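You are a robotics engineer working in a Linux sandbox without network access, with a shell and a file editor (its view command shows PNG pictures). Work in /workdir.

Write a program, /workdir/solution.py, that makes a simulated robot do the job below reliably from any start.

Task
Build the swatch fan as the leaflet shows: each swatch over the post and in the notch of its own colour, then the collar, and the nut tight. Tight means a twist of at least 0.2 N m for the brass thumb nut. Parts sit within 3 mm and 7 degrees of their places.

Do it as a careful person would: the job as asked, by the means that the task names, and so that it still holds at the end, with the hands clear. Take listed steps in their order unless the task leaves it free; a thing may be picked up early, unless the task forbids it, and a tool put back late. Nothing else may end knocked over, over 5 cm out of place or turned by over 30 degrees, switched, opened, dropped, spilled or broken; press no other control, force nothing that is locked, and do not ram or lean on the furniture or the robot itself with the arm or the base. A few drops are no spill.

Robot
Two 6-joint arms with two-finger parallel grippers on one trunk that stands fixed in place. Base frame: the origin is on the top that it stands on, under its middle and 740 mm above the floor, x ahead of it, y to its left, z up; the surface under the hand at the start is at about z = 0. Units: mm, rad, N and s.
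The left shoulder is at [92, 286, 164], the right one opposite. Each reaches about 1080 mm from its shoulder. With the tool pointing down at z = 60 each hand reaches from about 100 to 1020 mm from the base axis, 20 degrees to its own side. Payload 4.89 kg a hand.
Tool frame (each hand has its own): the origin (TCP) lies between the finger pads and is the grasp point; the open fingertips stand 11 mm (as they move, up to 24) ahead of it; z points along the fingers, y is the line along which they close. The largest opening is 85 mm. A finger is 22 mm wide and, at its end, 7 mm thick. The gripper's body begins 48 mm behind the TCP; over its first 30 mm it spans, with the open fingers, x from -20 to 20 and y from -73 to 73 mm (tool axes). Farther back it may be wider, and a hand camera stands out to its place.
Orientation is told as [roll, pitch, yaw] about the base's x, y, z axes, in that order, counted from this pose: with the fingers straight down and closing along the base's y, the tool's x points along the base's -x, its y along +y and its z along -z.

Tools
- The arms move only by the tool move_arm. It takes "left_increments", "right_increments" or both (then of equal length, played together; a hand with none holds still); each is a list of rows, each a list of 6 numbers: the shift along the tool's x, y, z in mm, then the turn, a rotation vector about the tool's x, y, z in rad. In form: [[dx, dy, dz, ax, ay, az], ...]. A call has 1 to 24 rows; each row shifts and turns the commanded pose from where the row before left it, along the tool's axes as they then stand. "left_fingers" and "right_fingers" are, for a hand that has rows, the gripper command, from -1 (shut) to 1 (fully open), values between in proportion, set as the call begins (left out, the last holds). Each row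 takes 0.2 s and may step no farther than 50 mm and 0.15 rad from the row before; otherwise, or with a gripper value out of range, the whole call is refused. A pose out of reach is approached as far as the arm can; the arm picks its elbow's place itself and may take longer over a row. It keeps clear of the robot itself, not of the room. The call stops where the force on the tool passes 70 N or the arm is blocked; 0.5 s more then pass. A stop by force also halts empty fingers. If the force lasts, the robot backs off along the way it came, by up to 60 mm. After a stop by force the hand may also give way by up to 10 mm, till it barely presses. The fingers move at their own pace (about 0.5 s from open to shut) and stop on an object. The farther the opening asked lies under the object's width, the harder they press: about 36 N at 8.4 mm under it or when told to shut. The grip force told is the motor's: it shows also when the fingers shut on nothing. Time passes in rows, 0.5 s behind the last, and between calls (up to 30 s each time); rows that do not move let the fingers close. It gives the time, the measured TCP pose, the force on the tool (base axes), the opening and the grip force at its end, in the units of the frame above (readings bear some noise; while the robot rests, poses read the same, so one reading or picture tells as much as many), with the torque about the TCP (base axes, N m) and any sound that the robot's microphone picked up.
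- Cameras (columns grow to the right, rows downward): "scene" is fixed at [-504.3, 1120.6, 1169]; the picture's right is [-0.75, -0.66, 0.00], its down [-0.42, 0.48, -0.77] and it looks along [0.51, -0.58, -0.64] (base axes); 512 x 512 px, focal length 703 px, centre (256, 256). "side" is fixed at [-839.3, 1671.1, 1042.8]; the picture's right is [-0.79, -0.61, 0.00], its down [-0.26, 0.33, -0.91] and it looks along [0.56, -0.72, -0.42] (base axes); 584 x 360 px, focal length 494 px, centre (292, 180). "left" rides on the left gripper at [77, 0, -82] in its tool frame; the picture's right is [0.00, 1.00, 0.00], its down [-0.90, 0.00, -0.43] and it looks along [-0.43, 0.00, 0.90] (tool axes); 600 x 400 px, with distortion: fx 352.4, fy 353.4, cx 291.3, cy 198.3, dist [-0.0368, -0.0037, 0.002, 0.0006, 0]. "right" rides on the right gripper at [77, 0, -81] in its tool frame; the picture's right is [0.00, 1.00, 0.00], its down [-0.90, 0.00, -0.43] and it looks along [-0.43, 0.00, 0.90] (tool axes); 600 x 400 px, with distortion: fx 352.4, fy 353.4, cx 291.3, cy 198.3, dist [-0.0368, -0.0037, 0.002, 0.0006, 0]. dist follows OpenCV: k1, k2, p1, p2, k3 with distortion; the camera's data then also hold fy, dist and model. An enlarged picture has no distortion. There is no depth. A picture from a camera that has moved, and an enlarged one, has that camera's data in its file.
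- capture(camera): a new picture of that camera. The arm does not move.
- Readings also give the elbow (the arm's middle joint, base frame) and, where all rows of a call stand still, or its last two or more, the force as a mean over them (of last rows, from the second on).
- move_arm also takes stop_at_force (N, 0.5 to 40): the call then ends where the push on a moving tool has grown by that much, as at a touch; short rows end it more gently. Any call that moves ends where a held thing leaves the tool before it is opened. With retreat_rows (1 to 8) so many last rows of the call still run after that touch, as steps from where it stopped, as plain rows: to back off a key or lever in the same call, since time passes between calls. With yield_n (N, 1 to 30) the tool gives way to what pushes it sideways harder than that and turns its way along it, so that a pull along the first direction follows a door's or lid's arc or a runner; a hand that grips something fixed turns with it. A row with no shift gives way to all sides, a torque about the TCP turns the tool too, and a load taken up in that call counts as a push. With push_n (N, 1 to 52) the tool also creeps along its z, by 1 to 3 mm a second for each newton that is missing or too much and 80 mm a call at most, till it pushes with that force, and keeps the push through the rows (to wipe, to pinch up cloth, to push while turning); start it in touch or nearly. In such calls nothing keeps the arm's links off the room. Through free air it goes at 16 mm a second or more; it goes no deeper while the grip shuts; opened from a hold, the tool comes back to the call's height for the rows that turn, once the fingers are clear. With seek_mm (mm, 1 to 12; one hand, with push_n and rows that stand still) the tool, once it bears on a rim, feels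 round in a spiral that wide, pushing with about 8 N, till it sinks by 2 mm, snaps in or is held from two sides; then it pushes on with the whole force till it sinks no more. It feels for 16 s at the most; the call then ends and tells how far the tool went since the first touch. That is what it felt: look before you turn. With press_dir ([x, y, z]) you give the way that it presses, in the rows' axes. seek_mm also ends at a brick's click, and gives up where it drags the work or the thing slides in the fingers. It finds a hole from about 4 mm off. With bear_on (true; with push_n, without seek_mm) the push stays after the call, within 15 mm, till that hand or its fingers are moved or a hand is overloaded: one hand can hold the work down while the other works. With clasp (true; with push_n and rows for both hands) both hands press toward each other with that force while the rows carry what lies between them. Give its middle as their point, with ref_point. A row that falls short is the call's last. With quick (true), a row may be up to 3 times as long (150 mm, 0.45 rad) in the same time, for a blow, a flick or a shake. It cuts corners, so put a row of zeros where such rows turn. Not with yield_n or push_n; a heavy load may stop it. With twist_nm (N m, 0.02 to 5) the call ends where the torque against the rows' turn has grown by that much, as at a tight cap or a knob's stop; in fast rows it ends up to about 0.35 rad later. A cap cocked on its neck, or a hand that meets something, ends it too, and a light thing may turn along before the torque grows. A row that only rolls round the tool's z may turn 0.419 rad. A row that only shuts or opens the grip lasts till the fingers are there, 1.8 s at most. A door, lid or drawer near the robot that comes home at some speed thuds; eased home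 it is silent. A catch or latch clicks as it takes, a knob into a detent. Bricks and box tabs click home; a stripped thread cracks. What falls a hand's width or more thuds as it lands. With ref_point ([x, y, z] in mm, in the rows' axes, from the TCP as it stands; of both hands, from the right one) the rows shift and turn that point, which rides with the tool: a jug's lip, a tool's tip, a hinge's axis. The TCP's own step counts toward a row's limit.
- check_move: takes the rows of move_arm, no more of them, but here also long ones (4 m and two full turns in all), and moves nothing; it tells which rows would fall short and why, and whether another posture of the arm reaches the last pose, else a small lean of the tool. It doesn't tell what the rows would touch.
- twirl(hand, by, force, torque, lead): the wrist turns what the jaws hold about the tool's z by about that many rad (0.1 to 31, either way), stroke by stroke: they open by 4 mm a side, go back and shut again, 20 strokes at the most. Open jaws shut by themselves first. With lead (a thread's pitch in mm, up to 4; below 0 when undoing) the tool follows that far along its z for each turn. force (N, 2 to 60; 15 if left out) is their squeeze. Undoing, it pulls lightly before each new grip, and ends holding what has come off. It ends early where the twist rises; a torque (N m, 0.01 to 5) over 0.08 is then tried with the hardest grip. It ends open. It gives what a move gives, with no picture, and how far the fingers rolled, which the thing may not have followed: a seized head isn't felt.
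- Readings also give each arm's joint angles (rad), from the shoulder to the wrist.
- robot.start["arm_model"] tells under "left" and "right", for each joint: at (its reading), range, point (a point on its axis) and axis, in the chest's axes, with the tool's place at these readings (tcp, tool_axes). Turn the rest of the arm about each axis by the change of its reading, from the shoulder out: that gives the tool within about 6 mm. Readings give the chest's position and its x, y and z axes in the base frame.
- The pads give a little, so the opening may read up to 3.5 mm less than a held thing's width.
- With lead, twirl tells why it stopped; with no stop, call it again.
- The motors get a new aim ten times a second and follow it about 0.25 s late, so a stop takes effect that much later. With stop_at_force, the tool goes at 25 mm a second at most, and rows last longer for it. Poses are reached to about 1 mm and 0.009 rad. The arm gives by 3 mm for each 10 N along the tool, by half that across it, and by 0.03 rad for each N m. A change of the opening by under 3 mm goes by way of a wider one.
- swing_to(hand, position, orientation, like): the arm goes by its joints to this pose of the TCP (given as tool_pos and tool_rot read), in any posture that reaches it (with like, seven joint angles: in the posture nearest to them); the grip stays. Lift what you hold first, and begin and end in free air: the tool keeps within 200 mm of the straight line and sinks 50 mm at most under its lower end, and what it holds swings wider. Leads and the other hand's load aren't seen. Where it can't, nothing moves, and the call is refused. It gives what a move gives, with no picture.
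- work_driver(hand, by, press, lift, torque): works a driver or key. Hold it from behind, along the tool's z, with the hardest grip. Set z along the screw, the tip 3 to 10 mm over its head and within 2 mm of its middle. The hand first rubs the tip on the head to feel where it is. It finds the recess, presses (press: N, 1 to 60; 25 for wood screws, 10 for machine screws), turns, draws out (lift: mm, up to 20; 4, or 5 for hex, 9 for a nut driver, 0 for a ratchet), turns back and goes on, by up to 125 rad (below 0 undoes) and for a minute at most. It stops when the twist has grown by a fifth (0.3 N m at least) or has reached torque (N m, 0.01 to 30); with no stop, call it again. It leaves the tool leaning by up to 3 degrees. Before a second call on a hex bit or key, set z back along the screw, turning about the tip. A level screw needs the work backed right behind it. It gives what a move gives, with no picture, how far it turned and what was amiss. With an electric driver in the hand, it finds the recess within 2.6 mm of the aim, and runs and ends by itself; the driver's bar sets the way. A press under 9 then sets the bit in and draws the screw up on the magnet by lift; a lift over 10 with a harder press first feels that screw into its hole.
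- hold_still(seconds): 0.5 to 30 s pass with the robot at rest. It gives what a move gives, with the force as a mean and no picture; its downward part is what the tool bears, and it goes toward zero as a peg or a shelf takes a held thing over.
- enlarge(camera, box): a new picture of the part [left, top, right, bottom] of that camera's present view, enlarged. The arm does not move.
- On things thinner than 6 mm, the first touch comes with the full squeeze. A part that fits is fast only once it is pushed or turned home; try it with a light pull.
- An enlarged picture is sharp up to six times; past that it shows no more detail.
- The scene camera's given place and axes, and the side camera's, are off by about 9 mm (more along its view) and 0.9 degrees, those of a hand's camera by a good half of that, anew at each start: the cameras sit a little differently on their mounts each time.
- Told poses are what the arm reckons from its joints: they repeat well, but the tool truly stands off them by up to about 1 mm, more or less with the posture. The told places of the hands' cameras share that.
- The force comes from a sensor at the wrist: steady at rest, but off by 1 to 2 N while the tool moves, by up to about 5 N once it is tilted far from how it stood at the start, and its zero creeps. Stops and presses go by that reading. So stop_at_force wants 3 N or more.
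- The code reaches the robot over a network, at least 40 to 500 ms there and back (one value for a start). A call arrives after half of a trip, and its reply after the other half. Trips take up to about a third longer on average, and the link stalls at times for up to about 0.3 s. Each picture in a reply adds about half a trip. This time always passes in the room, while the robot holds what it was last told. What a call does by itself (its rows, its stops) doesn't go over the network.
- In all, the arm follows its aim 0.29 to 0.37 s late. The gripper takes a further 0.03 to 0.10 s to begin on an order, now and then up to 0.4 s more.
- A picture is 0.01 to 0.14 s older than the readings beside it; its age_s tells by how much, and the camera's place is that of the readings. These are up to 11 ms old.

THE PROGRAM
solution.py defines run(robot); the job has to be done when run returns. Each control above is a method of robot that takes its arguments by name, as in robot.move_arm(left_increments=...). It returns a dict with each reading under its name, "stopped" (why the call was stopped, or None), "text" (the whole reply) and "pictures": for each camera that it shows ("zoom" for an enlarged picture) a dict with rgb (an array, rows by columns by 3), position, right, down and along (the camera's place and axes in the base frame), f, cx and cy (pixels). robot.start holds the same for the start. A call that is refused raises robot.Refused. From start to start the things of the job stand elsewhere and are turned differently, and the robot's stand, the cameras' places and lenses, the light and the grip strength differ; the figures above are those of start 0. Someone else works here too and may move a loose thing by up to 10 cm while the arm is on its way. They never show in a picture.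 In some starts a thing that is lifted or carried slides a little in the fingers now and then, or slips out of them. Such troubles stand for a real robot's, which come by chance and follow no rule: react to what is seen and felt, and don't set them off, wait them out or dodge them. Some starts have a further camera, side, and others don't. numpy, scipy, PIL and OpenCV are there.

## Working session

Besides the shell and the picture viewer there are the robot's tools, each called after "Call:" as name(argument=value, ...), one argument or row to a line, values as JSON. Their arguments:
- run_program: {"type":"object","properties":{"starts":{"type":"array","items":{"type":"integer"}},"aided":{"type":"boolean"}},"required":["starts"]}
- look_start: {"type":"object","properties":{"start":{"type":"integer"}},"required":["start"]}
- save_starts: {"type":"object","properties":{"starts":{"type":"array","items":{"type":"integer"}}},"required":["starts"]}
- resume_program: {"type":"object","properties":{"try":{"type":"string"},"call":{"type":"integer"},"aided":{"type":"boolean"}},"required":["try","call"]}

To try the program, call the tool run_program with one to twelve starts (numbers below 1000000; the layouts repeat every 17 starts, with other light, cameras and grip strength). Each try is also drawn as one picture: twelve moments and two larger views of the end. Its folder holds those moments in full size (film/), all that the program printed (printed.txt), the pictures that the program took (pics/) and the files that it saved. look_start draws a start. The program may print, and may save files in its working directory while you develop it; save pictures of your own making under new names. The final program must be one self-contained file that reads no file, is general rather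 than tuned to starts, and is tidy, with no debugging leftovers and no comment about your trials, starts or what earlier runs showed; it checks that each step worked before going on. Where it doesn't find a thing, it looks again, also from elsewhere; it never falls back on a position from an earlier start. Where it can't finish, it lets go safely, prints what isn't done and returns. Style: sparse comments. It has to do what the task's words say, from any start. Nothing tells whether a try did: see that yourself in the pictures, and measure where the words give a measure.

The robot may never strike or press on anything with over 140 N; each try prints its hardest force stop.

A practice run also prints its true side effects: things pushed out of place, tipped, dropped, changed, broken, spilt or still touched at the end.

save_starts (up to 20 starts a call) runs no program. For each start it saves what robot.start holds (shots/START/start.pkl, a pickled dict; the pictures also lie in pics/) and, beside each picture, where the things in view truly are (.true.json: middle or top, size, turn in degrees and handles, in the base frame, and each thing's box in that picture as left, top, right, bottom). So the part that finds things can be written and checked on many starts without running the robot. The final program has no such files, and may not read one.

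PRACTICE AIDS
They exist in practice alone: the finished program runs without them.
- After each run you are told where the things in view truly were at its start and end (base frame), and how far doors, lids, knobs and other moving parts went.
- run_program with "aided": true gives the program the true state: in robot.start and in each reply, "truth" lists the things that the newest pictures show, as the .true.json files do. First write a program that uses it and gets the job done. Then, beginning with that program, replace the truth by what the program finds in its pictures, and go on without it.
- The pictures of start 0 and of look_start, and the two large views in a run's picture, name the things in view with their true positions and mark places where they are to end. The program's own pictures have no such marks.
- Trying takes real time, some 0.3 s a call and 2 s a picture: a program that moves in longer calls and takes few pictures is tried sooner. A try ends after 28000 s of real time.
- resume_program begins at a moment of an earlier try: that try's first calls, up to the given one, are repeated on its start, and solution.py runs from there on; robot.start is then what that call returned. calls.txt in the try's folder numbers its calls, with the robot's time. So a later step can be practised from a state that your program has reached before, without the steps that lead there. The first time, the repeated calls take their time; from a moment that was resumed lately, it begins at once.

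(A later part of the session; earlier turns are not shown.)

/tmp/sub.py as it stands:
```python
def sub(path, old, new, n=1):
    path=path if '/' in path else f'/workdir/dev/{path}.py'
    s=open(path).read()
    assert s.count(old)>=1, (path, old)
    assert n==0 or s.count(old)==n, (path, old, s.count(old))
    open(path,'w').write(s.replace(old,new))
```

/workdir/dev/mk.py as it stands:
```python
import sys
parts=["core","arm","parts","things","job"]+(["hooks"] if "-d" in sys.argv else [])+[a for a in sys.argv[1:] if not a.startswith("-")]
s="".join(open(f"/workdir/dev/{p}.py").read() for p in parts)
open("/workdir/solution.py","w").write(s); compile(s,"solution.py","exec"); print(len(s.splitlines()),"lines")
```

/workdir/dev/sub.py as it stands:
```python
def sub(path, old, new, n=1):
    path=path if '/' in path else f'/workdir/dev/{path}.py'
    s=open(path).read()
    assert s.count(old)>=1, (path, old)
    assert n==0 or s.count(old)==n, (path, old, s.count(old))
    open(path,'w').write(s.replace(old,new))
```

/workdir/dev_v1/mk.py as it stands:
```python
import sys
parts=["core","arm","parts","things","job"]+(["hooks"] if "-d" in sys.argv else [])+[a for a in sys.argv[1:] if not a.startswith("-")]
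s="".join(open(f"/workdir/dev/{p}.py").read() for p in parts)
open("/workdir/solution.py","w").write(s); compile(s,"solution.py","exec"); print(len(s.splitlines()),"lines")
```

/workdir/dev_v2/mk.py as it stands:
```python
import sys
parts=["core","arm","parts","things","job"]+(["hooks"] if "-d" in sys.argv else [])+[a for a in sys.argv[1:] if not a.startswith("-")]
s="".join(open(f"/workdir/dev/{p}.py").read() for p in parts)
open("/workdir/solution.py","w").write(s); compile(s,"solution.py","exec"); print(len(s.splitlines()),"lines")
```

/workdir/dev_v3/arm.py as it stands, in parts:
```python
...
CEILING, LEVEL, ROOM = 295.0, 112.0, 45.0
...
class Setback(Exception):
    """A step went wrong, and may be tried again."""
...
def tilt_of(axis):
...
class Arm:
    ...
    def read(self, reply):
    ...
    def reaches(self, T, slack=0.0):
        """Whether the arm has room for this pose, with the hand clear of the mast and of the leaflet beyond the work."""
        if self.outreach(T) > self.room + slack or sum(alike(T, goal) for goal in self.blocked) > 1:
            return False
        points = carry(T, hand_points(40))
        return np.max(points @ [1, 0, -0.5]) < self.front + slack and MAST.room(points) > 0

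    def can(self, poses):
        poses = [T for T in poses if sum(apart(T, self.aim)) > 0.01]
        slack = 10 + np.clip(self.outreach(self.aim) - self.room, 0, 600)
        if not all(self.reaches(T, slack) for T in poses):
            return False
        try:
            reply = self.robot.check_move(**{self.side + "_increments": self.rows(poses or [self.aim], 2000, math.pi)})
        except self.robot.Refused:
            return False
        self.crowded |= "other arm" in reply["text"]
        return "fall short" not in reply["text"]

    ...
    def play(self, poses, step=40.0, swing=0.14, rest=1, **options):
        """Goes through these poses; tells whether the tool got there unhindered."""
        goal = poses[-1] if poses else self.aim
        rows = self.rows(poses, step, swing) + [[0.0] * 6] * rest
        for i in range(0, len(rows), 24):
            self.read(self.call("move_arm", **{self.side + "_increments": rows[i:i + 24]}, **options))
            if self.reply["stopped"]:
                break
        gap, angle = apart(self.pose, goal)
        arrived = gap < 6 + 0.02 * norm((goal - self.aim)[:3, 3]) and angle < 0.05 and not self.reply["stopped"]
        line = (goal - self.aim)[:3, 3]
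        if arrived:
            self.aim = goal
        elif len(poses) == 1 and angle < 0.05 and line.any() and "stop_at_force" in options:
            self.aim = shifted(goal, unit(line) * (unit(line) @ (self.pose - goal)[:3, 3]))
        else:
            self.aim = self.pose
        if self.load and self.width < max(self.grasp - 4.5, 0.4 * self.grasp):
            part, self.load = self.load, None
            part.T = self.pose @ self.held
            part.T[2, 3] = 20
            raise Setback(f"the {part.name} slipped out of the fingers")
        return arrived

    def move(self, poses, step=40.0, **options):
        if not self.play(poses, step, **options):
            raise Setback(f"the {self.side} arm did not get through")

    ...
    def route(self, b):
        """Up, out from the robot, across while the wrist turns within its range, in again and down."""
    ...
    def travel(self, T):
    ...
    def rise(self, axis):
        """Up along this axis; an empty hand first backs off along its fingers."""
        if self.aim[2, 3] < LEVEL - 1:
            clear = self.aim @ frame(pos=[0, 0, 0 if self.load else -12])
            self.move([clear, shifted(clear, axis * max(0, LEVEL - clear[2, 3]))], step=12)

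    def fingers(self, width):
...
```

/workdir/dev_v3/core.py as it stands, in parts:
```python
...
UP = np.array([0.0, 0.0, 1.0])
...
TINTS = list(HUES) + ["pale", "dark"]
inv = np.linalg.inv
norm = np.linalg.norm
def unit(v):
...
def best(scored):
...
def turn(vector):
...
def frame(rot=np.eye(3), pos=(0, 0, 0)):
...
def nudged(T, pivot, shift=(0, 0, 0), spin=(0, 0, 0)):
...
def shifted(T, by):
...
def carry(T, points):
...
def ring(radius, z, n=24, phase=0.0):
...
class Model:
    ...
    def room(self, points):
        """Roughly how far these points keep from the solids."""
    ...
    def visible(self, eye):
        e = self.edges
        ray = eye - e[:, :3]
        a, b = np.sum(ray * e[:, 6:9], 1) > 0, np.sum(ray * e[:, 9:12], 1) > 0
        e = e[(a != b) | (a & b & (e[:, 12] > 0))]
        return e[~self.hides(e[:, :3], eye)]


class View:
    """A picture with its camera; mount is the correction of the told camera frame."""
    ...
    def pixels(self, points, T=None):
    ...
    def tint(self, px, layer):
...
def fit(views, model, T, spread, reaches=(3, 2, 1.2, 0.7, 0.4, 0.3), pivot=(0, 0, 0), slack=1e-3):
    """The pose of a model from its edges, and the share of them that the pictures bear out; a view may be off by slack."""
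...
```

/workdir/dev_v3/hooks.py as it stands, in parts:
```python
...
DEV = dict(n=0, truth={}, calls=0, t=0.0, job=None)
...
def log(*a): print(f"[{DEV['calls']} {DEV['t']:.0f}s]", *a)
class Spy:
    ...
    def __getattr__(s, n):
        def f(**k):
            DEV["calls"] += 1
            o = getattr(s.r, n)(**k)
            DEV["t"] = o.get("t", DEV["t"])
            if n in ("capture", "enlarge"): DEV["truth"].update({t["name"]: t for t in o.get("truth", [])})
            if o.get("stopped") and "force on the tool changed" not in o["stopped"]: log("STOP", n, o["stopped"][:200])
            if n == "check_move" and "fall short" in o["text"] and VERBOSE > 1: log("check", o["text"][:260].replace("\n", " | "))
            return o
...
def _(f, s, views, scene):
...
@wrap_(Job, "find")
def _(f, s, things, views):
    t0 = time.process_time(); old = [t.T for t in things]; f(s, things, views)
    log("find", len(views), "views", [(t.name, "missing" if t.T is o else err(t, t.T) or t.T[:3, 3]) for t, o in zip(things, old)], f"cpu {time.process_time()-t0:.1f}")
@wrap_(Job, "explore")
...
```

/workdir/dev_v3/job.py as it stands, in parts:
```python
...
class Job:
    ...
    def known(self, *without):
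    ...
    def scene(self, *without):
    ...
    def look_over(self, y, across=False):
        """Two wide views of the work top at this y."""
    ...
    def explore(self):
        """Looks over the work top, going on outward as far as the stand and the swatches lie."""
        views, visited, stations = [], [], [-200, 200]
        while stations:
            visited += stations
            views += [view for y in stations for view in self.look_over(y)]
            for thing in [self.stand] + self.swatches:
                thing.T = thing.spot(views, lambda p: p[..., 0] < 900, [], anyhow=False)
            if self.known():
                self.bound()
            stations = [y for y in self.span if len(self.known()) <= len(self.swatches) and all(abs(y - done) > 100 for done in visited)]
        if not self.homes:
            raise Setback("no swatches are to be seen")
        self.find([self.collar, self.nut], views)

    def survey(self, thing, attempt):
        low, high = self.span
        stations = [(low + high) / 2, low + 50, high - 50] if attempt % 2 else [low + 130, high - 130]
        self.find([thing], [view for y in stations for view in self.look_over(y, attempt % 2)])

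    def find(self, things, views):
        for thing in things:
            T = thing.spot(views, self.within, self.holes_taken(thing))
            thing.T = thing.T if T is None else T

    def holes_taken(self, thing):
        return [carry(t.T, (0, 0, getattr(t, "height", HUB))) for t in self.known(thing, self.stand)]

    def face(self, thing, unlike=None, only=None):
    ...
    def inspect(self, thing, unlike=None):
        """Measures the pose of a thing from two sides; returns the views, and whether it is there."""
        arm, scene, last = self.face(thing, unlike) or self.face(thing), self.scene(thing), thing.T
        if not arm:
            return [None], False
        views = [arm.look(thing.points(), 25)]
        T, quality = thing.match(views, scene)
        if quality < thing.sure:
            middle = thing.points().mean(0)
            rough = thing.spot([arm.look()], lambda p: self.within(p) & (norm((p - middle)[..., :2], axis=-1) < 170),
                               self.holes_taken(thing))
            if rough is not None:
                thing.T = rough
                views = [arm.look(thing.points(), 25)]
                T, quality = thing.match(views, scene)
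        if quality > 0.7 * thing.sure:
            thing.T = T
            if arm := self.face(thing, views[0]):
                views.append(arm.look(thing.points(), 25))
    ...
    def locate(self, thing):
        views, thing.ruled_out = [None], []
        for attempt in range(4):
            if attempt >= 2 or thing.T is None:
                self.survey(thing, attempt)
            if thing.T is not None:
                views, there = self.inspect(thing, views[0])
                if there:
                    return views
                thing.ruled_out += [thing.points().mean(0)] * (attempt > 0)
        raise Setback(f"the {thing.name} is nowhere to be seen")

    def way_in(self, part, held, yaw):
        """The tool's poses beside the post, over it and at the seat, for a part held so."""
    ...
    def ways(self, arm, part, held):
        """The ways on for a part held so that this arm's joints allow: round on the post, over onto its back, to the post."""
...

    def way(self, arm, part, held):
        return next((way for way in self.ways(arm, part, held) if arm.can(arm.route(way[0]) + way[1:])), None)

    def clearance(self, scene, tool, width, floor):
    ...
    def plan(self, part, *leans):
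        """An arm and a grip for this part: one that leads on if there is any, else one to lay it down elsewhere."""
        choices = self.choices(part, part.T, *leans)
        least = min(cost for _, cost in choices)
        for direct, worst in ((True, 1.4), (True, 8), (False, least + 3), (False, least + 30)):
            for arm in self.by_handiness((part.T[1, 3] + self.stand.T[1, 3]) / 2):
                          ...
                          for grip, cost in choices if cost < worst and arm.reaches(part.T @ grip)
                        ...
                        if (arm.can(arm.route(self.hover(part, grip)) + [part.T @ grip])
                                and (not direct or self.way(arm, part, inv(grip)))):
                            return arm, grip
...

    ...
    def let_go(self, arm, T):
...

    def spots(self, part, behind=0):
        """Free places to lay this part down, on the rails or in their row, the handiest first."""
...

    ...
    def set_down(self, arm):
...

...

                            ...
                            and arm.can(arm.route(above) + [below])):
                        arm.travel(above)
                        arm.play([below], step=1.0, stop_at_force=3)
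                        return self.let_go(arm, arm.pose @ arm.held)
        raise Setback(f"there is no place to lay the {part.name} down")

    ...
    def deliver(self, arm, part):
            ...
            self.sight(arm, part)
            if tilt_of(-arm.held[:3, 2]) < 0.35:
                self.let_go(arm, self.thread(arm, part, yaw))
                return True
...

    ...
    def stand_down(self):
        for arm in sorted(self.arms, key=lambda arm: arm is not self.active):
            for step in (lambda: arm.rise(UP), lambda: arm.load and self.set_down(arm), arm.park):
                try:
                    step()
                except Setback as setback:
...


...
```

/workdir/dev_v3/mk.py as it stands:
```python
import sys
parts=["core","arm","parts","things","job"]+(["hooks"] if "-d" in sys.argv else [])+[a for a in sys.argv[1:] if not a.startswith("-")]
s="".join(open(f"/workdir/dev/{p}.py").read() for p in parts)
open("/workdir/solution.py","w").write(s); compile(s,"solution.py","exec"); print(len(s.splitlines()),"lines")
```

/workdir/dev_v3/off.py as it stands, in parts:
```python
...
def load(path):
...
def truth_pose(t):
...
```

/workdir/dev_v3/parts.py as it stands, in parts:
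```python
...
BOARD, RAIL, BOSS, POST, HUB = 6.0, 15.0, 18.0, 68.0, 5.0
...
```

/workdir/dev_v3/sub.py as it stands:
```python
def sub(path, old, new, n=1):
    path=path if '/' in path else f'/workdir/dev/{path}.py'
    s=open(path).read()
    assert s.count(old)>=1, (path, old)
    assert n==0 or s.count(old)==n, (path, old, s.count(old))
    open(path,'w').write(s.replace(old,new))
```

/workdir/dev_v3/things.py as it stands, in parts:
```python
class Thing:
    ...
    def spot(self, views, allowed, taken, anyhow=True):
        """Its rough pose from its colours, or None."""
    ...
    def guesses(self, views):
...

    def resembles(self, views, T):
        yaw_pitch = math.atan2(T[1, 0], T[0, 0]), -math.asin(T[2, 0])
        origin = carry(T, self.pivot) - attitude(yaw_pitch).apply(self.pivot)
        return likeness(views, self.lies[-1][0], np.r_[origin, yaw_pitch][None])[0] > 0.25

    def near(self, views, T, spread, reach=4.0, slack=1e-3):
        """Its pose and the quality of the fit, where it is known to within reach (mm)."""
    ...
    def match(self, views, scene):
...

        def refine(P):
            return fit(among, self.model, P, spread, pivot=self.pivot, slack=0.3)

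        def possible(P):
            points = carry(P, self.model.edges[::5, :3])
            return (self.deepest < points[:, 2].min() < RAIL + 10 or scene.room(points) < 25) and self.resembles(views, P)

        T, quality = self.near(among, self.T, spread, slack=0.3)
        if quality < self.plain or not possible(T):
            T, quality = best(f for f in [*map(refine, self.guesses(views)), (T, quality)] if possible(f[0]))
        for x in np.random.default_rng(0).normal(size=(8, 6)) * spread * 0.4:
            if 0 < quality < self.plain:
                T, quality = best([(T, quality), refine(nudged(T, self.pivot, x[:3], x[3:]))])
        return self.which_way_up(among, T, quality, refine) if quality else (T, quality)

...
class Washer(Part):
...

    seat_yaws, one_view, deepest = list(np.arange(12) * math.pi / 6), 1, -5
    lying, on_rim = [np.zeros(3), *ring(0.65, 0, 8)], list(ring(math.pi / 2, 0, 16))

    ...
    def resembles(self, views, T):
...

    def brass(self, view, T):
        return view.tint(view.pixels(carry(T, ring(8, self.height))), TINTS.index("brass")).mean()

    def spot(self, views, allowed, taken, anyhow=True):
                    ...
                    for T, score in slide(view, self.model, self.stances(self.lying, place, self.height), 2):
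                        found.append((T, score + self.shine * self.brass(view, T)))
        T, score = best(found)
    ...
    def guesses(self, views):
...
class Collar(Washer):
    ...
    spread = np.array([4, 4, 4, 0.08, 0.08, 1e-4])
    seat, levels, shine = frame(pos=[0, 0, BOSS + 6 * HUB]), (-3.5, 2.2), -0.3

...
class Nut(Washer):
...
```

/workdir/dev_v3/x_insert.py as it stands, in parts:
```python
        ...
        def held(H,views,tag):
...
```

```bash
cd /workdir; cat > /tmp/e1.py <<'EOF'
exec(open('dev/sub.py').read())
sub('core', '''        ray = eye - e[:, :3]
        a, b = np.sum(ray * e[:, 6:9], 1) > 0, np.sum(ray * e[:, 9:12], 1) > 0
        e = e[(a != b) | (a & b & (e[:, 12] > 0))]
''', '''        ray = unit(eye - e[:, :3])
        a, b = np.sum(ray * e[:, 6:9], 1), np.sum(ray * e[:, 9:12], 1)
        e = e[(a * b < 0) | ((a > 0) & (b > 0.15) & (e[:, 12] > 0))]
''')
sub('things', '''    def resembles(self, views, T):
        return True
''', '''    def resembles(self, views, T):
        """The hubs look much like it, but it cannot be where they are."""
        return views[0].cover.room(carry(T, np.vstack([ring(7, z, 6) for z in (3, 4, 5)]))) > -0.7
''')
sub('things', "and self.resembles(views, P)", "and self.resembles(among, P)")
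sub('things', '''    def brass(self, view, T):
        return view.tint(view.pixels(carry(T, ring(8, self.height))), TINTS.index("brass")).mean()
''', '''    def brass(self, views, T):
        """In a glare brass looks white, so the view that shows the most of it counts."""
        return max(view.tint(view.pixels(carry(T, ring(8, self.height))), TINTS.index("brass")).mean() for view in views)
''')
sub('things', "self.shine * self.brass(view, T)", "self.shine * self.brass(views, T)")
EOF
python3 /tmp/e1.py; (python3 dev/bench.py 'runs/046_start6[27]/m_0[4-7]*.pkl' collar -1 > /tmp/o1.txt &  python3 dev/bench.py 'runs/04[56]_start[5]*/m_*.pkl' nut -1 > /tmp/o2.txt; wait); cat /tmp/o1.txt /tmp/o2.txt
```

```text
046_start62/m_046.pkl collar 2 q 0.95->0.95 err [1.41 1.05 0.16] -> [1.41 1.05 0.16] [0.11 0.1 ] 0.2s
046_start62/m_051.pkl collar 2 q 0.54->0.27 err [ 19.32 106.83   7.44] -> [ 19.3  106.88   7.5 ] [  0.41 -79.8 ] 3.7s
046_start62/m_056.pkl collar 2 q 0.46->0.31 err [ 26.71 119.59  29.32] -> [ 31.35 121.08  23.67] [-2.21 43.62] 3.3s
046_start62/m_059.pkl collar 1 q 0.25->0.25 err [ 10.63 108.16  -7.33] -> [ 29.24 114.09  14.11] [  1.45 -88.78] 1.8s
046_start62/m_061.pkl collar 2 q 0.93->0.93 err [ 1.25  0.52 -0.69] -> [ 1.25  0.52 -0.69] [0.1  0.13] 0.2s
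046_start62/m_066.pkl collar 2 q 0.78->0.78 err [1.61 1.38 0.16] -> [1.61 1.38 0.16] [1.27 0.19] 0.3s
046_start67/m_045.pkl collar 1 q 0.35->0.35 err [-235.13 -368.92    8.7 ] -> [-235.13 -368.92    8.7 ] [22.56 26.02] 1.2s
046_start67/m_046.pkl collar 2 q 0.36->0.36 err [-237.64 -366.14    7.18] -> [-237.64 -366.14    7.18] [25.18 25.29] 2.5s
046_start67/m_047.pkl collar 1 q 0.34->0.39 err [-238.89 -368.23   10.33] -> [-245.63 -373.9    25.16] [ 34.7  -82.14] 1.2s
046_start67/m_048.pkl collar 2 q 0.33->0.33 err [-237.43 -366.47    7.13] -> [-237.43 -366.47    7.13] [29.15 17.82] 3.2s
046_start67/m_049.pkl collar 1 q 0.31->0.31 err [-236.82 -367.58    4.85] -> [-236.82 -367.58    4.85] [28.09 23.47] 1.5s
046_start67/m_051.pkl collar 2 q 0.61->0.43 err [ -20.23 -337.43   24.24] -> [ -48.01 -358.92   51.  ] [1.5  1.66] 5.6s
046_start67/m_056.pkl collar 2 q 0.37->0.27 err [ -25.94 -338.43   22.  ] -> [ -24.89 -339.74   17.05] [ 65.2  -60.45] 4.8s
046_start67/m_058.pkl collar 2 q 0.74->0.74 err [ -45.34 -360.49   47.4 ] -> [ -45.33 -360.49   47.4 ] [ 0.37 -0.06] 4.1s
046_start67/m_063.pkl collar 2 q 0.73->0.39 err [ -45.13 -360.47   47.1 ] -> [ -51.13 -364.19   57.49] [-0.75  3.9 ] 2.2s
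046_start67/m_068.pkl collar 2 q 0.68->0.36 err [ -44.56 -359.99   47.27] -> [ -44.51 -367.4    58.07] [-3.62  1.19] 3.5s
046_start67/m_078.pkl collar 2 q 0.67->0.67 err [ -45.5  -359.99   49.94] -> [ -45.5  -359.99   49.94] [-1.35 13.04] 5.6s
045_start51/m_053.pkl nut 2 q 0.98->0.98 err [ 0.72 -0.17  0.03] -> [ 0.72 -0.17  0.03] [  0.84 -37.84] 0.5s
045_start51/m_056.pkl nut 2 q 0.97->0.97 err [ 0.05  1.41 -0.95] -> [ 0.05  1.41 -0.95] [-0.05  0.01] 0.4s
045_start51/m_060.pkl nut 1 q 0.20->0.20 err [-11.57 -83.36   1.04] -> [-11.57 -83.36   1.04] [ 26.02 -25.06] 2.0s
045_start51/m_062.pkl nut 2 q 0.93->0.93 err [0.67 1.05 0.76] -> [0.67 1.05 0.76] [0.28 0.95] 0.3s
045_start51/m_067.pkl nut 2 q 0.92->0.92 err [ 0.4   0.43 -0.04] -> [ 0.4   0.43 -0.04] [-0.65  0.11] 0.3s
045_start51/m_073.pkl nut 2 q 0.91->0.91 err [-0.13  1.17  0.19] -> [-0.13  1.17  0.19] [-0.13  0.63] 0.3s
045_start52/m_062.pkl nut 2 q 0.62->0.62 err [ 2.18 -0.34 -4.2 ] -> [ 2.18 -0.34 -4.2 ] [-0.19 -1.37] 4.0s
045_start52/m_067.pkl nut 2 q 0.68->0.68 err [ 1.41  1.55 -3.3 ] -> [ 1.41  1.55 -3.3 ] [-0.4   1.05] 6.2s
045_start52/m_073.pkl nut 2 q 0.67->0.68 err [ 1.54  1.69 -3.05] -> [ 1.53  1.67 -3.01] [-0.21 -1.31] 5.2s
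045_start55/m_058.pkl nut 2 q 0.94->0.94 err [-0.34  0.86 -1.97] -> [-0.34  0.86 -1.97] [  1.39 -39.44] 0.4s
045_start55/m_063.pkl nut 2 q 0.97->0.97 err [0.32 0.07 0.86] -> [0.32 0.07 0.86] [ 0.42 -0.49] 0.5s
045_start55/m_069.pkl nut 2 q 0.97->0.97 err [-0.61 -0.28  0.96] -> [-0.61 -0.28  0.96] [ 0.18 -0.62] 0.5s
045_start57/m_057.pkl nut 2 q 0.82->0.82 err [ 0.32  0.88 -2.46] -> [ 0.32  0.88 -2.46] [-0.11 -1.13] 0.3s
045_start57/m_062.pkl nut 2 q 0.84->0.84 err [ 0.36  1.38 -1.45] -> [ 0.36  1.38 -1.45] [ 1.22 -1.01] 0.3s
045_start57/m_068.pkl nut 2 q 0.78->0.78 err [ 0.03  1.4  -1.55] -> [ 0.03  1.4  -1.55] [ 1.38 -0.52] 3.1s
046_start59/m_053.pkl nut 2 q 0.97->0.97 err [-1.31  0.89 -0.32] -> [-1.31  0.89 -0.32] [ 0.31 -0.1 ] 0.3s
046_start59/m_058.pkl nut 2 q 0.96->0.96 err [-0.35  0.95  0.18] -> [-0.35  0.95  0.18] [-0.09 -0.39] 0.6s
046_start59/m_064.pkl nut 2 q 0.97->0.97 err [-1.17  0.43  0.41] -> [-1.17  0.43  0.41] [-0.17 -0.04] 0.3s
```

```bash
cd /workdir; cat > /tmp/e2.py <<'EOF'
exec(open('dev/sub.py').read())
sub('things', '''        def possible(P):
            points = carry(P, self.model.edges[::5, :3])
            return (self.deepest < points[:, 2].min() < RAIL + 10 or scene.room(points) < 25) and self.resembles(among, P)

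        T, quality = self.near(among, self.T, spread, slack=0.3)
        if quality < self.plain or not possible(T):
            T, quality = best(f for f in [*map(refine, self.guesses(views)), (T, quality)] if possible(f[0]))
        for x in np.random.default_rng(0).normal(size=(8, 6)) * spread * 0.4:
            if 0 < quality < self.plain:
                T, quality = best([(T, quality), refine(nudged(T, self.pivot, x[:3], x[3:]))])
''', '''        T, quality = judged(*self.near(among, self.T, spread, slack=0.3))
        if quality < self.plain:
            T, quality = best([(T, quality), *map(refine, self.guesses(views))])
        for x in np.random.default_rng(0).normal(size=(8, 6)) * spread * 0.4:
            if 0 < quality < self.plain:
                T, quality = best([(T, quality), refine(nudged(T, self.pivot, x[:3], x[3:]))])
''')
sub('things', '''        def refine(P):
            return fit(among, self.model, P, spread, pivot=self.pivot, slack=0.3)
''', '''        def judged(P, quality):
            points = carry(P, self.model.edges[::5, :3])
            borne = self.deepest < points[:, 2].min() < RAIL + 10 or scene.room(points) < 25
            return P, quality * (borne and self.resembles(among, P))

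        def refine(P):
            return judged(*fit(among, self.model, P, spread, pivot=self.pivot, slack=0.3))
''')
EOF
python3 /tmp/e2.py; (python3 dev/bench.py 'runs/046_start67/m_0[5-9]*.pkl' collar -1 > /tmp/o1.txt &  python3 dev/bench.py 'runs/046_start[57]*/m_*.pkl' collar -1 > /tmp/o2.txt; wait); cat /tmp/o1.txt /tmp/o2.txt
```

```text
046_start67/m_051.pkl collar 2 q 0.61->0.37 err [ -20.23 -337.43   24.24] -> [ -48.74 -358.36   52.42] [1.58 2.22] 4.6s
046_start67/m_056.pkl collar 2 q 0.37->0.27 err [ -25.94 -338.43   22.  ] -> [ -24.95 -337.92   21.58] [ 65.23 -57.37] 5.4s
046_start67/m_058.pkl collar 2 q 0.74->0.45 err [ -45.34 -360.49   47.4 ] -> [ -45.46 -358.86   51.24] [ 3.65 -1.12] 2.7s
046_start67/m_063.pkl collar 2 q 0.73->0.39 err [ -45.13 -360.47   47.1 ] -> [ -51.13 -364.19   57.49] [-0.75  3.9 ] 2.0s
046_start67/m_068.pkl collar 2 q 0.68->0.36 err [ -44.56 -359.99   47.27] -> [ -44.51 -367.4    58.07] [-3.62  1.19] 2.2s
046_start67/m_078.pkl collar 2 q 0.67->0.38 err [ -45.5  -359.99   49.94] -> [ -45.72 -360.69   52.17] [ 1.36 -2.43] 3.8s
046_start67/m_082.pkl collar 2 q 0.75->0.39 err [ -45.12 -359.91   49.79] -> [ -46.51 -361.17   54.09] [ 0.61 -1.81] 3.1s
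046_start67/m_092.pkl collar 2 q 0.72->0.38 err [ -44.98 -360.18   50.22] -> [ -46.33 -361.43   54.57] [ 0.64 -2.29] 3.1s
046_start67/m_096.pkl collar 2 q 0.74->0.39 err [ -45.5  -360.31   49.5 ] -> [ -46.5  -361.34   54.12] [ 0.27 -1.79] 6.3s
046_start59/m_046.pkl collar 2 q 0.93->0.93 err [-0.17  0.7  -0.37] -> [-0.17  0.7  -0.37] [-0.57 -0.06] 0.4s
046_start59/m_051.pkl collar 2 q 0.80->0.80 err [-0.99  0.27 -0.27] -> [-0.99  0.27 -0.27] [ 0.83 -0.55] 0.4s
046_start73/m_046.pkl collar 2 q 0.91->0.91 err [-0.19 -0.22 -0.14] -> [-0.19 -0.22 -0.14] [-0.46  0.17] 0.4s
046_start73/m_056.pkl collar 2 q 0.85->0.85 err [-0.4  -0.69 -0.18] -> [-0.4  -0.69 -0.18] [ 0.28 -0.52] 0.4s
```

```bash
cd /workdir; for k in "match collar x2" "match collar x1" "match nut x2" "match nut x1" "approach collar" "approach nut" "sight collar" "sight nut"; do echo "$k: $(cat runs/03[39]*/log.txt runs/045*/log.txt $(ls runs/046*/log.txt | grep -v start67) | grep "$k" | grep -o 'q=[0-9.]*' | cut -c3- | sort | tr '\n' ' ')"; done; for k in "swatch x2" "approach.*swatch" "sight.*swatch" "match stand x2"; do echo "$k: $(cat runs/045*/log.txt $(ls runs/046*/log.txt | grep -v start67) | grep "$k" | grep -o 'q=[0-9.]*' | cut -c3- | sort | head -25 | tr '\n' ' ')"; done
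```

```text
match collar x2: 0.38 0.46 0.46 0.46 0.47 0.47 0.47 0.47 0.47 0.47 0.47 0.47 0.47 0.47 0.47 0.47 0.47 0.47 0.51 0.54 0.55 0.55 0.58 0.59 0.66 0.66 0.73 0.74 0.76 0.76 0.76 0.76 0.76 0.77 0.78 0.78 0.79 0.80 0.81 0.81 0.82 0.84 0.84 0.85 0.85 0.90 0.90 0.91 0.92 0.92 0.92 0.93 0.93 0.93 0.93 0.93 0.93 0.93 0.94 0.94 0.94 0.95 0.95 0.95 0.95 0.95 0.95 0.95 0.95 0.95 0.95 0.95 0.96 0.96 0.96 0.96 
match collar x1: 0.25 0.28 0.46 0.71 0.80 0.81 0.81 0.81 0.81 0.82 0.82 0.83 0.83 0.83 0.85 0.85 0.85 0.85 0.86 0.86 0.86 0.86 0.87 0.88 0.88 0.88 0.88 0.89 0.90 0.90 0.90 0.91 0.91 0.91 0.91 0.92 0.92 0.92 0.92 0.92 0.92 0.92 0.92 0.92 0.93 0.93 0.93 0.93 0.93 0.93 0.93 0.93 0.93 0.94 0.94 0.94 0.94 0.94 0.94 0.94 0.94 0.94 0.94 0.94 0.94 0.95 0.95 0.95 0.95 0.95 0.95 0.95 0.95 0.95 0.96 0.96 0.96 0.96 0.96 
match nut x2: 0.61 0.62 0.66 0.67 0.68 0.69 0.74 0.78 0.82 0.84 0.87 0.88 0.91 0.92 0.92 0.92 0.93 0.94 0.94 0.94 0.94 0.94 0.94 0.95 0.95 0.95 0.95 0.95 0.96 0.96 0.96 0.96 0.96 0.96 0.96 0.97 0.97 0.97 0.97 0.97 0.97 0.97 0.97 0.97 0.97 0.97 0.97 0.97 0.97 0.98 0.98 0.98 0.98 0.98 
match nut x1: 0.19 0.20 0.85 0.87 0.87 0.87 0.89 0.91 0.91 0.93 0.93 0.93 0.93 0.94 0.94 0.94 0.94 0.94 0.94 0.94 0.95 0.95 0.95 0.95 0.95 0.95 0.95 0.95 0.95 0.96 0.96 0.96 0.96 0.96 0.96 0.96 0.96 0.96 0.96 0.96 0.96 0.97 0.97 0.97 0.97 0.97 0.97 0.97 0.98 0.98 0.98 0.98 0.98 0.98 1.00 1.00 
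approach collar: 0.09 0.13 0.19 0.20 0.21 0.22 0.24 0.24 0.27 0.60 0.60 0.61 0.65 0.71 0.73 0.77 0.80 0.81 0.81 0.81 0.83 0.84 0.85 0.87 0.88 0.91 0.91 0.92 0.92 0.95 0.96 0.96 0.96 0.96 0.96 0.96 0.97 0.97 0.97 0.97 0.97 0.97 0.97 0.97 0.97 0.97 0.98 0.98 0.98 0.98 0.98 0.98 0.98 0.98 0.99 0.99 0.99 0.99 
approach nut: 0.11 0.20 0.93 0.94 0.94 0.95 0.96 0.96 0.96 0.97 0.97 0.97 0.97 0.98 0.98 0.98 0.98 0.98 0.98 0.98 0.98 0.98 0.98 0.98 0.98 0.98 0.98 0.98 0.98 0.99 0.99 0.99 0.99 0.99 0.99 0.99 0.99 0.99 0.99 0.99 0.99 0.99 0.99 0.99 0.99 0.99 0.99 0.99 0.99 0.99 0.99 0.99 0.99 0.99 0.99 0.99 0.99 0.99 0.99 1.00 1.00 1.00 1.00 1.00 1.00 1.00 1.00 1.00 1.00 1.00 1.00 1.00 1.00 1.00 1.00 1.00 1.00 1.00 1.00 1.00 1.00 1.00 1.00 1.00 1.00 
sight collar: 0.48 0.49 0.61 0.62 0.63 0.63 0.63 0.64 0.64 0.64 0.64 0.66 0.66 0.66 0.68 0.69 0.69 0.69 0.75 0.77 0.78 0.79 0.79 0.80 0.80 0.81 0.82 0.82 0.83 0.86 0.88 0.90 
sight nut: 0.74 0.75 0.76 0.76 0.79 0.82 0.83 0.84 0.86 0.86 0.86 0.87 0.90 0.94 0.94 0.95 0.96 
swatch x2: 0.51 0.51 0.54 0.54 0.55 0.57 0.58 0.60 0.60 0.61 0.61 0.62 0.62 0.63 0.63 0.65 0.65 0.65 0.65 0.65 0.66 0.66 0.66 0.66 0.67 
approach.*swatch: 0.72 0.81 0.83 0.87 0.88 0.88 0.88 0.89 0.89 0.90 0.90 0.90 0.90 0.91 0.91 0.91 0.91 0.92 0.92 0.92 0.92 0.92 0.92 0.92 0.92 
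sight.*swatch: 0.24 0.25 0.26 0.30 0.32 0.33 0.45 0.48 0.49 0.49 0.49 0.50 0.52 0.52 0.52 0.52 0.53 0.53 0.72 0.74 0.75 0.75 0.75 0.76 0.76 
match stand x2: 0.27 0.28 0.29 0.29 0.29 0.30 0.31 0.31 0.32 0.32 0.33 0.33 0.33 0.33 0.34 0.34 0.34 0.34 0.34 0.34 0.35 0.36 0.36 0.36 0.36 
```

```bash
cd /workdir; for f in runs/03[39]*/log.txt runs/04[56]*/log.txt; do echo "$f seated: $(grep -B2 'sits collar True' $f | grep 'collar x2' | grep -o 'q=[0-9.]*' | tr '\n' ' ') stand: $(grep 'match stand x2' $f | grep -o 'q=[0-9.]*' | cut -c3- | tr '\n' ' ' | cut -c1-150)"; done
```

```text
runs/033_start12/log.txt seated: q=0.82  stand: 0.77 0.52 0.51 0.51 
runs/033_start14/log.txt seated:  stand: 0.73 0.61 0.55 0.54 0.48 0.57 0.52 0.54 0.54 0.54 0.53 0.53 0.55 0.53 0.53 0.53 0.52 0.54 0.53 0.53 0.53 
runs/033_start2/log.txt seated:  stand: 0.78 0.55 0.53 0.55 0.54 0.55 0.54 0.54 0.54 0.53 0.54 0.53 0.54 0.54 0.54 0.54 
runs/033_start3/log.txt seated: q=0.81  stand: 0.74 0.58 
runs/039_start34/log.txt seated:  stand: 0.64 0.49 0.49 0.47 0.51 0.54 0.44 0.47 0.46 0.48 0.44 0.48 0.45 0.47 0.45 0.47 0.43 0.46 0.44 0.49 0.44 0.48 0.46 0.49 
runs/039_start36/log.txt seated:  stand: 
runs/039_start41/log.txt seated: q=0.81  stand: 0.72 0.46 0.48 0.68 0.47 
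runs/039_start48/log.txt seated: q=0.84  stand: 0.75 0.56 0.46 0.60 0.55 0.54 
runs/045_start206/log.txt seated: q=0.66  stand: 0.60 0.38 0.29 0.27 0.33 0.29 0.32 0.29 0.30 0.34 0.28 0.31 0.52 0.43 0.33 0.33 0.36 0.34 0.32 0.31 0.41 0.43 0.47 0.40 0.37 0.42 
runs/045_start51/log.txt seated: q=0.79  stand: 0.78 0.55 0.51 
runs/045_start52/log.txt seated: q=0.55  stand: 0.56 0.49 0.37 
runs/045_start55/log.txt seated: q=0.77  stand: 0.71 0.50 
runs/045_start56/log.txt seated:  stand: 0.77 0.60 0.47 0.36 0.36 0.39 0.37 0.37 0.37 0.34 0.37 0.34 0.38 0.33 0.37 0.37 0.35 0.37 0.34 0.38 0.34 0.36 
runs/045_start57/log.txt seated: q=0.76  stand: 0.71 0.53 0.52 
runs/046_start59/log.txt seated: q=0.80  stand: 0.71 0.52 
runs/046_start60/log.txt seated: q=0.76  stand: 0.81 0.75 0.45 
runs/046_start61/log.txt seated: q=0.76  stand: 0.73 0.52 0.55 
runs/046_start62/log.txt seated: q=0.78  stand: 0.71 0.57 0.61 0.62 0.52 
runs/046_start64/log.txt seated: q=0.84  stand: 0.67 0.50 
runs/046_start66/log.txt seated:  stand: 0.76 0.66 0.62 
runs/046_start67/log.txt seated:  stand: 0.74 0.51 0.49 0.50 0.46 0.45 0.47 0.50 0.48 0.51 0.58 
runs/046_start73/log.txt seated: q=0.85  stand: 0.66 0.53 
```

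```bash
cd /workdir; cat > /tmp/e3.py <<'EOF'
exec(open('dev/sub.py').read())
sub('things', "seat_yaws, one_view, deepest = list(np.arange(12) * math.pi / 6), 1, -5", "seat_yaws, one_view, deepest, sure = list(np.arange(12) * math.pi / 6), 1, -5, 0.52")
sub('job', '''        self.find([self.collar, self.nut], views)

    def survey(self, thing, attempt):
        low, high = self.span
        stations = [(low + high) / 2, low + 50, high - 50] if attempt % 2 else [low + 130, high - 130]
        self.find([thing], [view for y in stations for view in self.look_over(y, attempt % 2)])

    def find(self, things, views):
        for thing in things:
            T = thing.spot(views, self.within, self.holes_taken(thing))
            thing.T = thing.T if T is None else T

    def holes_taken(self, thing):
        return [carry(t.T, (0, 0, getattr(t, "height", HUB))) for t in self.known(thing, self.stand)]
''', '''        self.find(self.collar, views)
        self.find(self.nut, views)

    def survey(self, across):
        low, high = self.span
        stations = [(low + high) / 2, low + 50, high - 50] if across else [low + 130, high - 130]
        return [view for y in stations for view in self.look_over(y, across)]

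    def find(self, thing, views):
        """Notes where these wide views show the thing; a washer noted at the same place was mistaken for it."""
        T = thing.spot(views, self.within, self.hubs())
        if T is not None:
            for other in self.known(self.stand, *self.swatches):
                if isinstance(thing, Washer) and norm((other.T - T)[:2, 3]) < 16:
                    other.T = None
            thing.T = T

    def hubs(self):
        return [carry(swatch.T, (0, 0, HUB)) for swatch in self.known(self.stand, self.collar, self.nut)]
''')
sub('job', '''norm((p - middle)[..., :2], axis=-1) < 170),
                               self.holes_taken(thing))''', '''norm((p - middle)[..., :2], axis=-1) < 170), self.hubs())''')
sub('job', '''        views, thing.ruled_out = [None], []
        for attempt in range(4):
            if attempt >= 2 or thing.T is None:
                self.survey(thing, attempt)
''', '''        views, wide, thing.ruled_out = [None], [], []
        for attempt in range(2 * (thing.T is None), 6):
            if attempt >= 2:
                wide = wide if attempt % 2 else self.survey(attempt > 2)
                self.find(thing, wide)
''')
sub('job', '''    def way(self, arm, part, held):
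        return next((way for way in self.ways(arm, part, held) if arm.can(arm.route(way[0]) + way[1:])), None)
''', '''    def way(self, arm, part, held, spare=0):
        return next((way for way in self.ways(arm, part, held) if arm.can(arm.route(way[0]) + way[1:], spare)), None)
''')
sub('job', "for direct, worst in ((True, 1.4), (True, 8), (False, least + 3), (False, least + 30)):",
 "for direct, worst, spare in ((True, 1.4, 25), (True, 8, 25), (True, 8, 0), (False, least + 3, 0), (False, least + 30, 0)):")
sub('job', "self.way(arm, part, inv(grip)))):", "self.way(arm, part, inv(grip), spare))):")
sub('job', "            if tilt_of(-arm.held[:3, 2]) < 0.35:\n", "            if tilt_of(-arm.held[:3, 2]) < 0.35 and arm.can(self.way_in(part, arm.held, yaw)[1:]):\n")
sub('job', '''                        arm.travel(above)
                        arm.play([below], step=1.0, stop_at_force=3)
                        return self.let_go(arm, arm.pose @ arm.held)
''', '''                        arm.travel(above)
                        return self.lower(arm, below)
''')
sub('job', '''    def spots(self, part, behind=0):''', '''    def lower(self, arm, below):
        arm.play([below], step=1.0, stop_at_force=3)
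        self.let_go(arm, arm.pose @ arm.held)

    def spots(self, part, behind=0):''')
sub('job', '''            for step in (lambda: arm.rise(UP), lambda: arm.load and self.set_down(arm), arm.park):
''', '''            for step in (lambda: arm.rise(UP), lambda: arm.load and self.set_down(arm),
                         lambda: arm.load and self.lower(arm, shifted(arm.aim, -arm.aim[2, 3] * UP)), arm.park):
''')
sub('arm', '''    def can(self, poses):
        poses = [T''', '''    def can(self, poses, spare=0):
        """Whether the arm gets through these poses, with this much to spare toward the other arm in the last two."""
        poses = [T''')
sub('arm', '''            return False
        try:
            reply = self.robot.check_move''', '''            return False
        poses += [shifted(T, spare * np.array([0, -self.out, 0.5])) for T in poses[-2:] if spare]
        try:
            reply = self.robot.check_move''')
sub('arm', '''        arrived = gap < 6 + 0.02 * norm((goal - self.aim)[:3, 3]) and angle < 0.05 and not self.reply["stopped"]
        line = (goal - self.aim)[:3, 3]
''', '''        line = (goal - self.aim)[:3, 3]
        arrived = gap < (2 if self.fell_short() else 6 + 0.02 * norm(line)) and angle < 0.05 and not self.reply["stopped"]
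''')
sub('arm', '''    def move(self, poses, step=40.0, **options):''', '''    def fell_short(self):
        return "out of reach" in self.reply["text"]

    def move(self, poses, step=40.0, **options):''')
sub('arm', '''        """Up along this axis; an empty hand first backs off along its fingers."""
        if self.aim[2, 3] < LEVEL - 1:
            clear = self.aim @ frame(pos=[0, 0, 0 if self.load else -12])
            self.move([clear, shifted(clear, axis * max(0, LEVEL - clear[2, 3]))], step=12)
''', '''        """Up along this axis, at need giving way to the other arm; an empty hand first backs off along its fingers."""
        if self.aim[2, 3] < LEVEL - 1:
            clear = self.aim @ frame(pos=[0, 0, 0 if self.load else -12])
            top = shifted(clear, axis * max(0, LEVEL - clear[2, 3]))
            if not self.play([clear, top], step=12):
                if not self.fell_short():
                    raise Setback(f"the {self.side} hand did not come free")
                self.move([shifted(T, [0, 40 * self.out, 0]) for T in (self.aim, top)], step=12)
''')
sub('hooks', '''def _(f, s, things, views):
    t0 = time.process_time(); old = [t.T for t in things]; f(s, things, views)
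''', '''def _(f, s, thing, views):
    things = [thing]; t0 = time.process_time(); old = [t.T for t in things]; f(s, thing, views)
    pickle.dump((thing.name, dict(DEV['truth']), {t.name: t.T for t in s.known()}, s.span, [{k: x for k, x in v.__dict__.items() if k not in ("smooth", "tints", "cover")} | {"solids": v.cover.solids} for v in views]), open(f"find_{DEV['calls']}.pkl", "wb"))
''')
sub('hooks', '''            if n == "check_move" and "fall short"''', '''            if n == "move_arm" and "out of reach" in o["text"]: log("SHORT", [l for l in o["text"].splitlines() if "out of reach" in l][0][:200])
            if n == "check_move" and "fall short"''')
EOF
python3 /tmp/e3.py; cat > /tmp/t_spot.py <<'EOF'
exec(open('/workdir/dev/off.py').read())
import sys
def trial(V,truth,hubs,tag):
    for th,key in ((Collar(),"steel collar"),(Nut(),"brass thumb nut")):
        found=[]
        global best
        old=best
        def spy(sc):
            sc=list(sc); found.extend(sc); return old(sc)
        best=spy
        c=np.array(truth[key]); ys=[h[1] for h in hubs]
        T=th.spot(V,lambda p:(p[...,0]<hubs[0][0]+185)&(p[...,1]>min(ys)-220)&(p[...,1]<max(ys)+220),hubs)
        best=old
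        good=max([s for P,s in found if norm(P[:2,3]-c[:2])<15],default=-1); bad=max([(s,P[:2,3].round()) for P,s in found if norm(P[:2,3]-c[:2])>=15],key=lambda f:f[0],default=(-1,0))
        print(tag,th.name,f"true {good:.2f} other {bad[0]:.2f}",bad[1],"WRONG"*int(bad[0]>good),flush=True)
for s in map(int,sys.argv[1:]):
    if s==67:
        V=[]
        for n,side,sh,rv in (("014","right",[3.67,-3.31,-.38],[-.21,-.14,-.38]),("018","right",[3.67,-3.31,-.38],[-.21,-.14,-.38]),("027","left",[5.49,.43,4.52],[.42,-.05,-.04]),("031","left",[5.49,.43,4.52],[.42,-.05,-.04])):
            V.append(View(load(f"/workdir/runs/046_start67/pics/{n}_{side}.png"),frame(turn(np.radians(rv)),sh)))
        hubs=[np.array([x,y,20.]) for x,y in ((343,-273),(341,166),(344,-393),(341,226),(343,-333),(341,106))]
        trial(V,{"steel collar":(409,327),"brass thumb nut":(174,-41)},hubs,s)
    else:
        V,truth=survey(s)
        hubs=[carry(truth_pose(t),(0,0,5)) for n,t in truth.items() if n.endswith(" swatch")]
        trial(V,{k:t["centre"] for k,t in truth.items()},hubs,s)
EOF
(python3 /tmp/t_spot.py 67 17 18 19 20 21 22 23 24 > /tmp/o1.txt 2>&1 & python3 /tmp/t_spot.py 25 26 27 28 29 30 31 32 33 > /tmp/o2.txt 2>&1; wait); cat /tmp/o1.txt /tmp/o2.txt
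```

```text
67 collar true 0.49 other 0.28 [173. -44.] 
67 nut true 0.90 other 0.44 [403. 323.] 
17 collar true 0.49 other 0.23 [  96. -384.] 
17 nut true 0.72 other 0.43 [446. -24.] 
18 collar true 0.62 other 0.31 [203. -33.] 
18 nut true 0.93 other 0.56 [214.  24.] 
19 collar true 0.60 other 0.31 [ 359. -598.] 
19 nut true 0.97 other 0.47 [ 403. -327.] 
20 collar true 0.44 other 0.25 [ 430. -336.] 
20 nut true 0.86 other 0.40 [491.  97.] 
21 collar true 0.63 other 0.23 [318. 113.] 
21 nut true 0.70 other 0.52 [277. 184.] 
22 collar true 0.45 other 0.30 [140. -51.] 
22 nut true 0.92 other 0.41 [455.  47.] 
23 collar true 0.42 other 0.29 [261.  68.] 
23 nut true 0.94 other 0.35 [429. 383.] 
24 collar true 0.52 other 0.27 [ 210. -121.] 
24 nut true 0.91 other 0.41 [280. 498.] 
25 collar true 0.47 other 0.28 [ 249. -131.] 
25 nut true 0.92 other 0.47 [478. 293.] 
26 collar true 0.40 other 0.24 [417. 145.] 
26 nut true 0.83 other 0.39 [502.  15.] 
27 collar true 0.34 other 0.26 [ 184. -264.] 
27 nut true 0.90 other 0.52 [157. 118.] 
28 collar true 0.46 other 0.26 [300.  91.] 
28 nut true 0.84 other 0.49 [284. -89.] 
29 collar true 0.45 other 0.23 [283.  60.] 
29 nut true -1.00 other 0.37 [154. 174.] WRONG
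30 collar true 0.66 other 0.29 [383. -87.] 
30 nut true 0.79 other 0.56 [236. -47.] 
31 collar true 0.45 other 0.31 [341. -42.] 
31 nut true 0.88 other 0.41 [108. -24.] 
32 collar true 0.41 other 0.26 [ 243. -371.] 
32 nut true 0.89 other 0.31 [363. 341.] 
33 collar true 0.50 other 0.32 [370. -41.] 
33 nut true 0.90 other 0.44 [404. 323.] 
```

```bash
cd /workdir; cat > /tmp/e4.py <<'EOF'
exec(open('dev/sub.py').read())
sub('job', '''        self.find(self.collar, views)
        self.find(self.nut, views)
''', '''        self.find(self.nut, views)
        self.find(self.collar, views)
''')
sub('things', "(-3.5, 2.2), -0.3", "(-3.5, 2.2), -0.6")
EOF
python3 /tmp/e4.py; cat dev/mock3.py dev/mock2.py dev/mock.py
```

```text
import sys,time
exec(open('/workdir/dev/mock.py').read().split('if __name__')[0])
for l in map(int,sys.argv[1:]) if sys.argv[1:] else range(17):
    job=job_for(l); job.draw_back(); fill(job,l); out=[]
    for a in job.arms: a.fingers=lambda w:None
    t0=time.process_time()
    for t in list(job.loose):
        try:
            a,g=job.plan(t); c=job.clearance(job.scene(t),t.T@g,t.width(g)+12,-50)
            lift=job.scene(t).room(np.vstack([carry(t.T,t.model.edges[::3,:3])+z*UP for z in range(0,70,2)]))
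            out.append(f"{a.side[0]}{g[0,3]:.0f}{'f' if g[0,0]>0 and t in job.swatches else ''}{'' if any(job.ways(a,t,inv(g))) else ' RELAY'}{f' lean{tilt_of(-g[:3,2]):.2f}' if abs(g[2,2])<.99 else ''} c{job.scene(t).room(carry(t.T@g,hand_points(t.width(g)+12))):.0f} L{lift:.0f}")
        except Setback as e: out.append("NOPLAN")
        if t is not job.nut: job.loose.remove(t); job.stand.take(t)
    job.nut.T=job.stand.T@job.nut.seat; a,g=job.plan(job.nut,[0.0]); out.append(f"screw {a.side[0]} c{job.clearance(job.scene(job.nut),job.nut.T@g,37,0):.1f}")
    print(l,out,f"{time.process_time()-t0:.1f}s")
import sys,time
exec(open('/workdir/dev/mock.py').read().split('if __name__')[0])
def six(T): return f"{T[:3,3].round()} {np.degrees(rotvec(T[:3,:3])).round()}"
for l in map(int,sys.argv[1:]) if sys.argv[1:] else range(17):
    job=job_for(l); job.draw_back(); fill(job,l); out=[]
    for a in job.arms: a.fingers=lambda w:None
    t0=time.process_time()
    for t in job.loose:
        try:
            a,g=job.plan(t); out.append(f"{a.side[0]}{g[0,3]:.0f}{'f' if g[0,0]>0 and t in job.swatches else ''}{'' if any(job.ways(a,t,inv(g))) else ' RELAY'}{f' lean{tilt_of(-g[:3,2]):.2f}' if abs(g[2,2])<.99 else ''}")
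        except Setback as e: out.append("NOPLAN")
    print(l,out,f"{time.process_time()-t0:.1f}s")
    for k in (0,3,5):
        t=job.swatches[k]; job.loose=job.swatches[k:]+[job.collar,job.nut]; t0=time.process_time()
        t.T=job.stand.T@frame(about_z(0.3)@turn([0,-0.3,0]),[10,-25,10]); t.overturned=True; steps=[]
        try:
            for i in range(4):
                a,g=job.plan(t); a.aim=a.pose=t.T@g; a.load,a.held,a.grasp=t,inv(g),t.width(g)
                way=job.way(a,t,a.held)
                if way:
                    steps.append(f"FLIP {a.side[0]} lean {tilt_of(-g[:3,2]):.1f}{'f' if g[0,0]>0 else ''} to {way[-1][:2,3].round()} tw {a.twist(a.aim):.1f}->{a.twist(way[0]):.1f}"); a.load=None; break
                job.set_down(a); t.T=shifted(t.T,UP*21*(t.T[2,3]<0)); t.T[2,3]=RAIL if min(norm((carry(t.T,(43,0,0))-carry(h,(43,0,0)))[:2]) for h in job.homes)<5 else BOARD
                steps.append(f"relay {a.side[0]} {t.T[:3,3].round()} yaw {yaw_of(t.T[:3,:3]):.1f}")
        except Setback as e: steps.append(str(e))
        t.overturned=False
        for a in job.arms: a.load=None
        print("    ",k,steps,f"{time.process_time()-t0:.1f}s")
exec(open('/workdir/dev/off.py').read())
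class Fake:
    class Refused(Exception): pass
    def __init__(s, start): s.start=start
    def check_move(s, **k): return dict(text="")
def job_for(l):
    job=Job(Fake(pickle.load(open(f'/workdir/shots/{l}/start.pkl','rb'))))
    def play(a):
        def f(poses,*x,**k):
            if poses: a.aim=a.pose=poses[-1]
            return True
        return f
    for a in job.arms: a.play=play(a); a.ready=lambda:None; a.look=(lambda a:lambda *x:(a.side[0],a.aim[:3,3].round().tolist()))(a)
    return job
def fill(job,l):
    V,truth=survey(l+17)
    for t in [job.stand]+job.loose:
        key={"collar":"steel collar","nut":"brass thumb nut","stand":"swatch stand"}.get(t.name,t.name); t.T=truth_pose(truth[key])
    job.bound()
if __name__=="__main__":
  for l in range(17):
    job=job_for(l); job.draw_back()
    print(l,[a.aim[:3,3].round().tolist() for a in job.arms],job.look_over(-200),job.look_over(200))
    fill(job,l)
    low,high=job.span
    print("   ",[(round(a.room),round(a.front)) for a in job.arms],[len(job.look_over(y,ac)) for ac,ys in ((0,[low+130,high-130]),(1,[(low+high)/2,low+50,high-50])) for y in ys])
    out=[]
    for t in [job.stand]+job.loose:
        try:
            a=job.face(t); v=type("V",(),{})(); v.eye=(a.aim@a.camera)[:3,3]; b=job.face(t,v); m=t.points().mean(0)
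            o=f"{a.side[0]}{b.side[0]}{math.degrees(math.acos(unit(v.eye-m)@unit((b.aim@b.camera)[:3,3]-m))):.0f}"
        except Setback as e: o="NOVIEW"
        if t is not job.stand:
            try:
                a,g=job.plan(t,t.grips()); o+=f" {a.side[0]}{g[0,3]:.0f}{'f' if g[0,0]>0 and t in job.swatches else ''}{'' if job.seat_yaws(a,t,inv(g)) else ' RELAY'}{' lean' if abs(g[2,2])<.99 else ''}"
            except Setback as e: o+=" NOPLAN"
        out.append(o)
    print("   ",out)
```

```bash
cd /workdir; python3 dev/mock3.py 2 7 14 15 | cut -c1-250; python3 dev/mk.py -d
```

```text
2 ['r30 c26 L38', 'r30 c26 L38', 'r30f c26 L38', 'r30 c38 L41', 'r30 c122 L112', 'r30 c42 L74', 'r0 c193 L250', 'r0 c81 L143', 'screw r c10.6'] 7.4s
7 ['l30 c26 L38', 'l30 c25 L38', 'l30 c26 L38', 'l30 c38 L44', 'l30 c84 L66', 'l30 c68 L120', 'l0 c142 L219', 'l0 c97 L168', 'screw l c10.6'] 7.8s
14 ['r30 c26 L38', 'l30 c25 L38', 'l30 c25 L38', 'l30 c54 L85', 'l30 c98 L145', 'l30 c62 L47', 'l6 RELAY lean0.50 c45 L111', 'l0 c144 L225', 'screw l c10.6'] 6.8s
15 ['r30 c26 L38', 'r30 c26 L38', 'r30 c26 L19', 'l30 c40 L59', 'r30 c51 L57', 'r30 c121 L176', 'l0 c289 L321', 'l0 c91 L109', 'screw r c10.6'] 6.0s
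1754 lines
```

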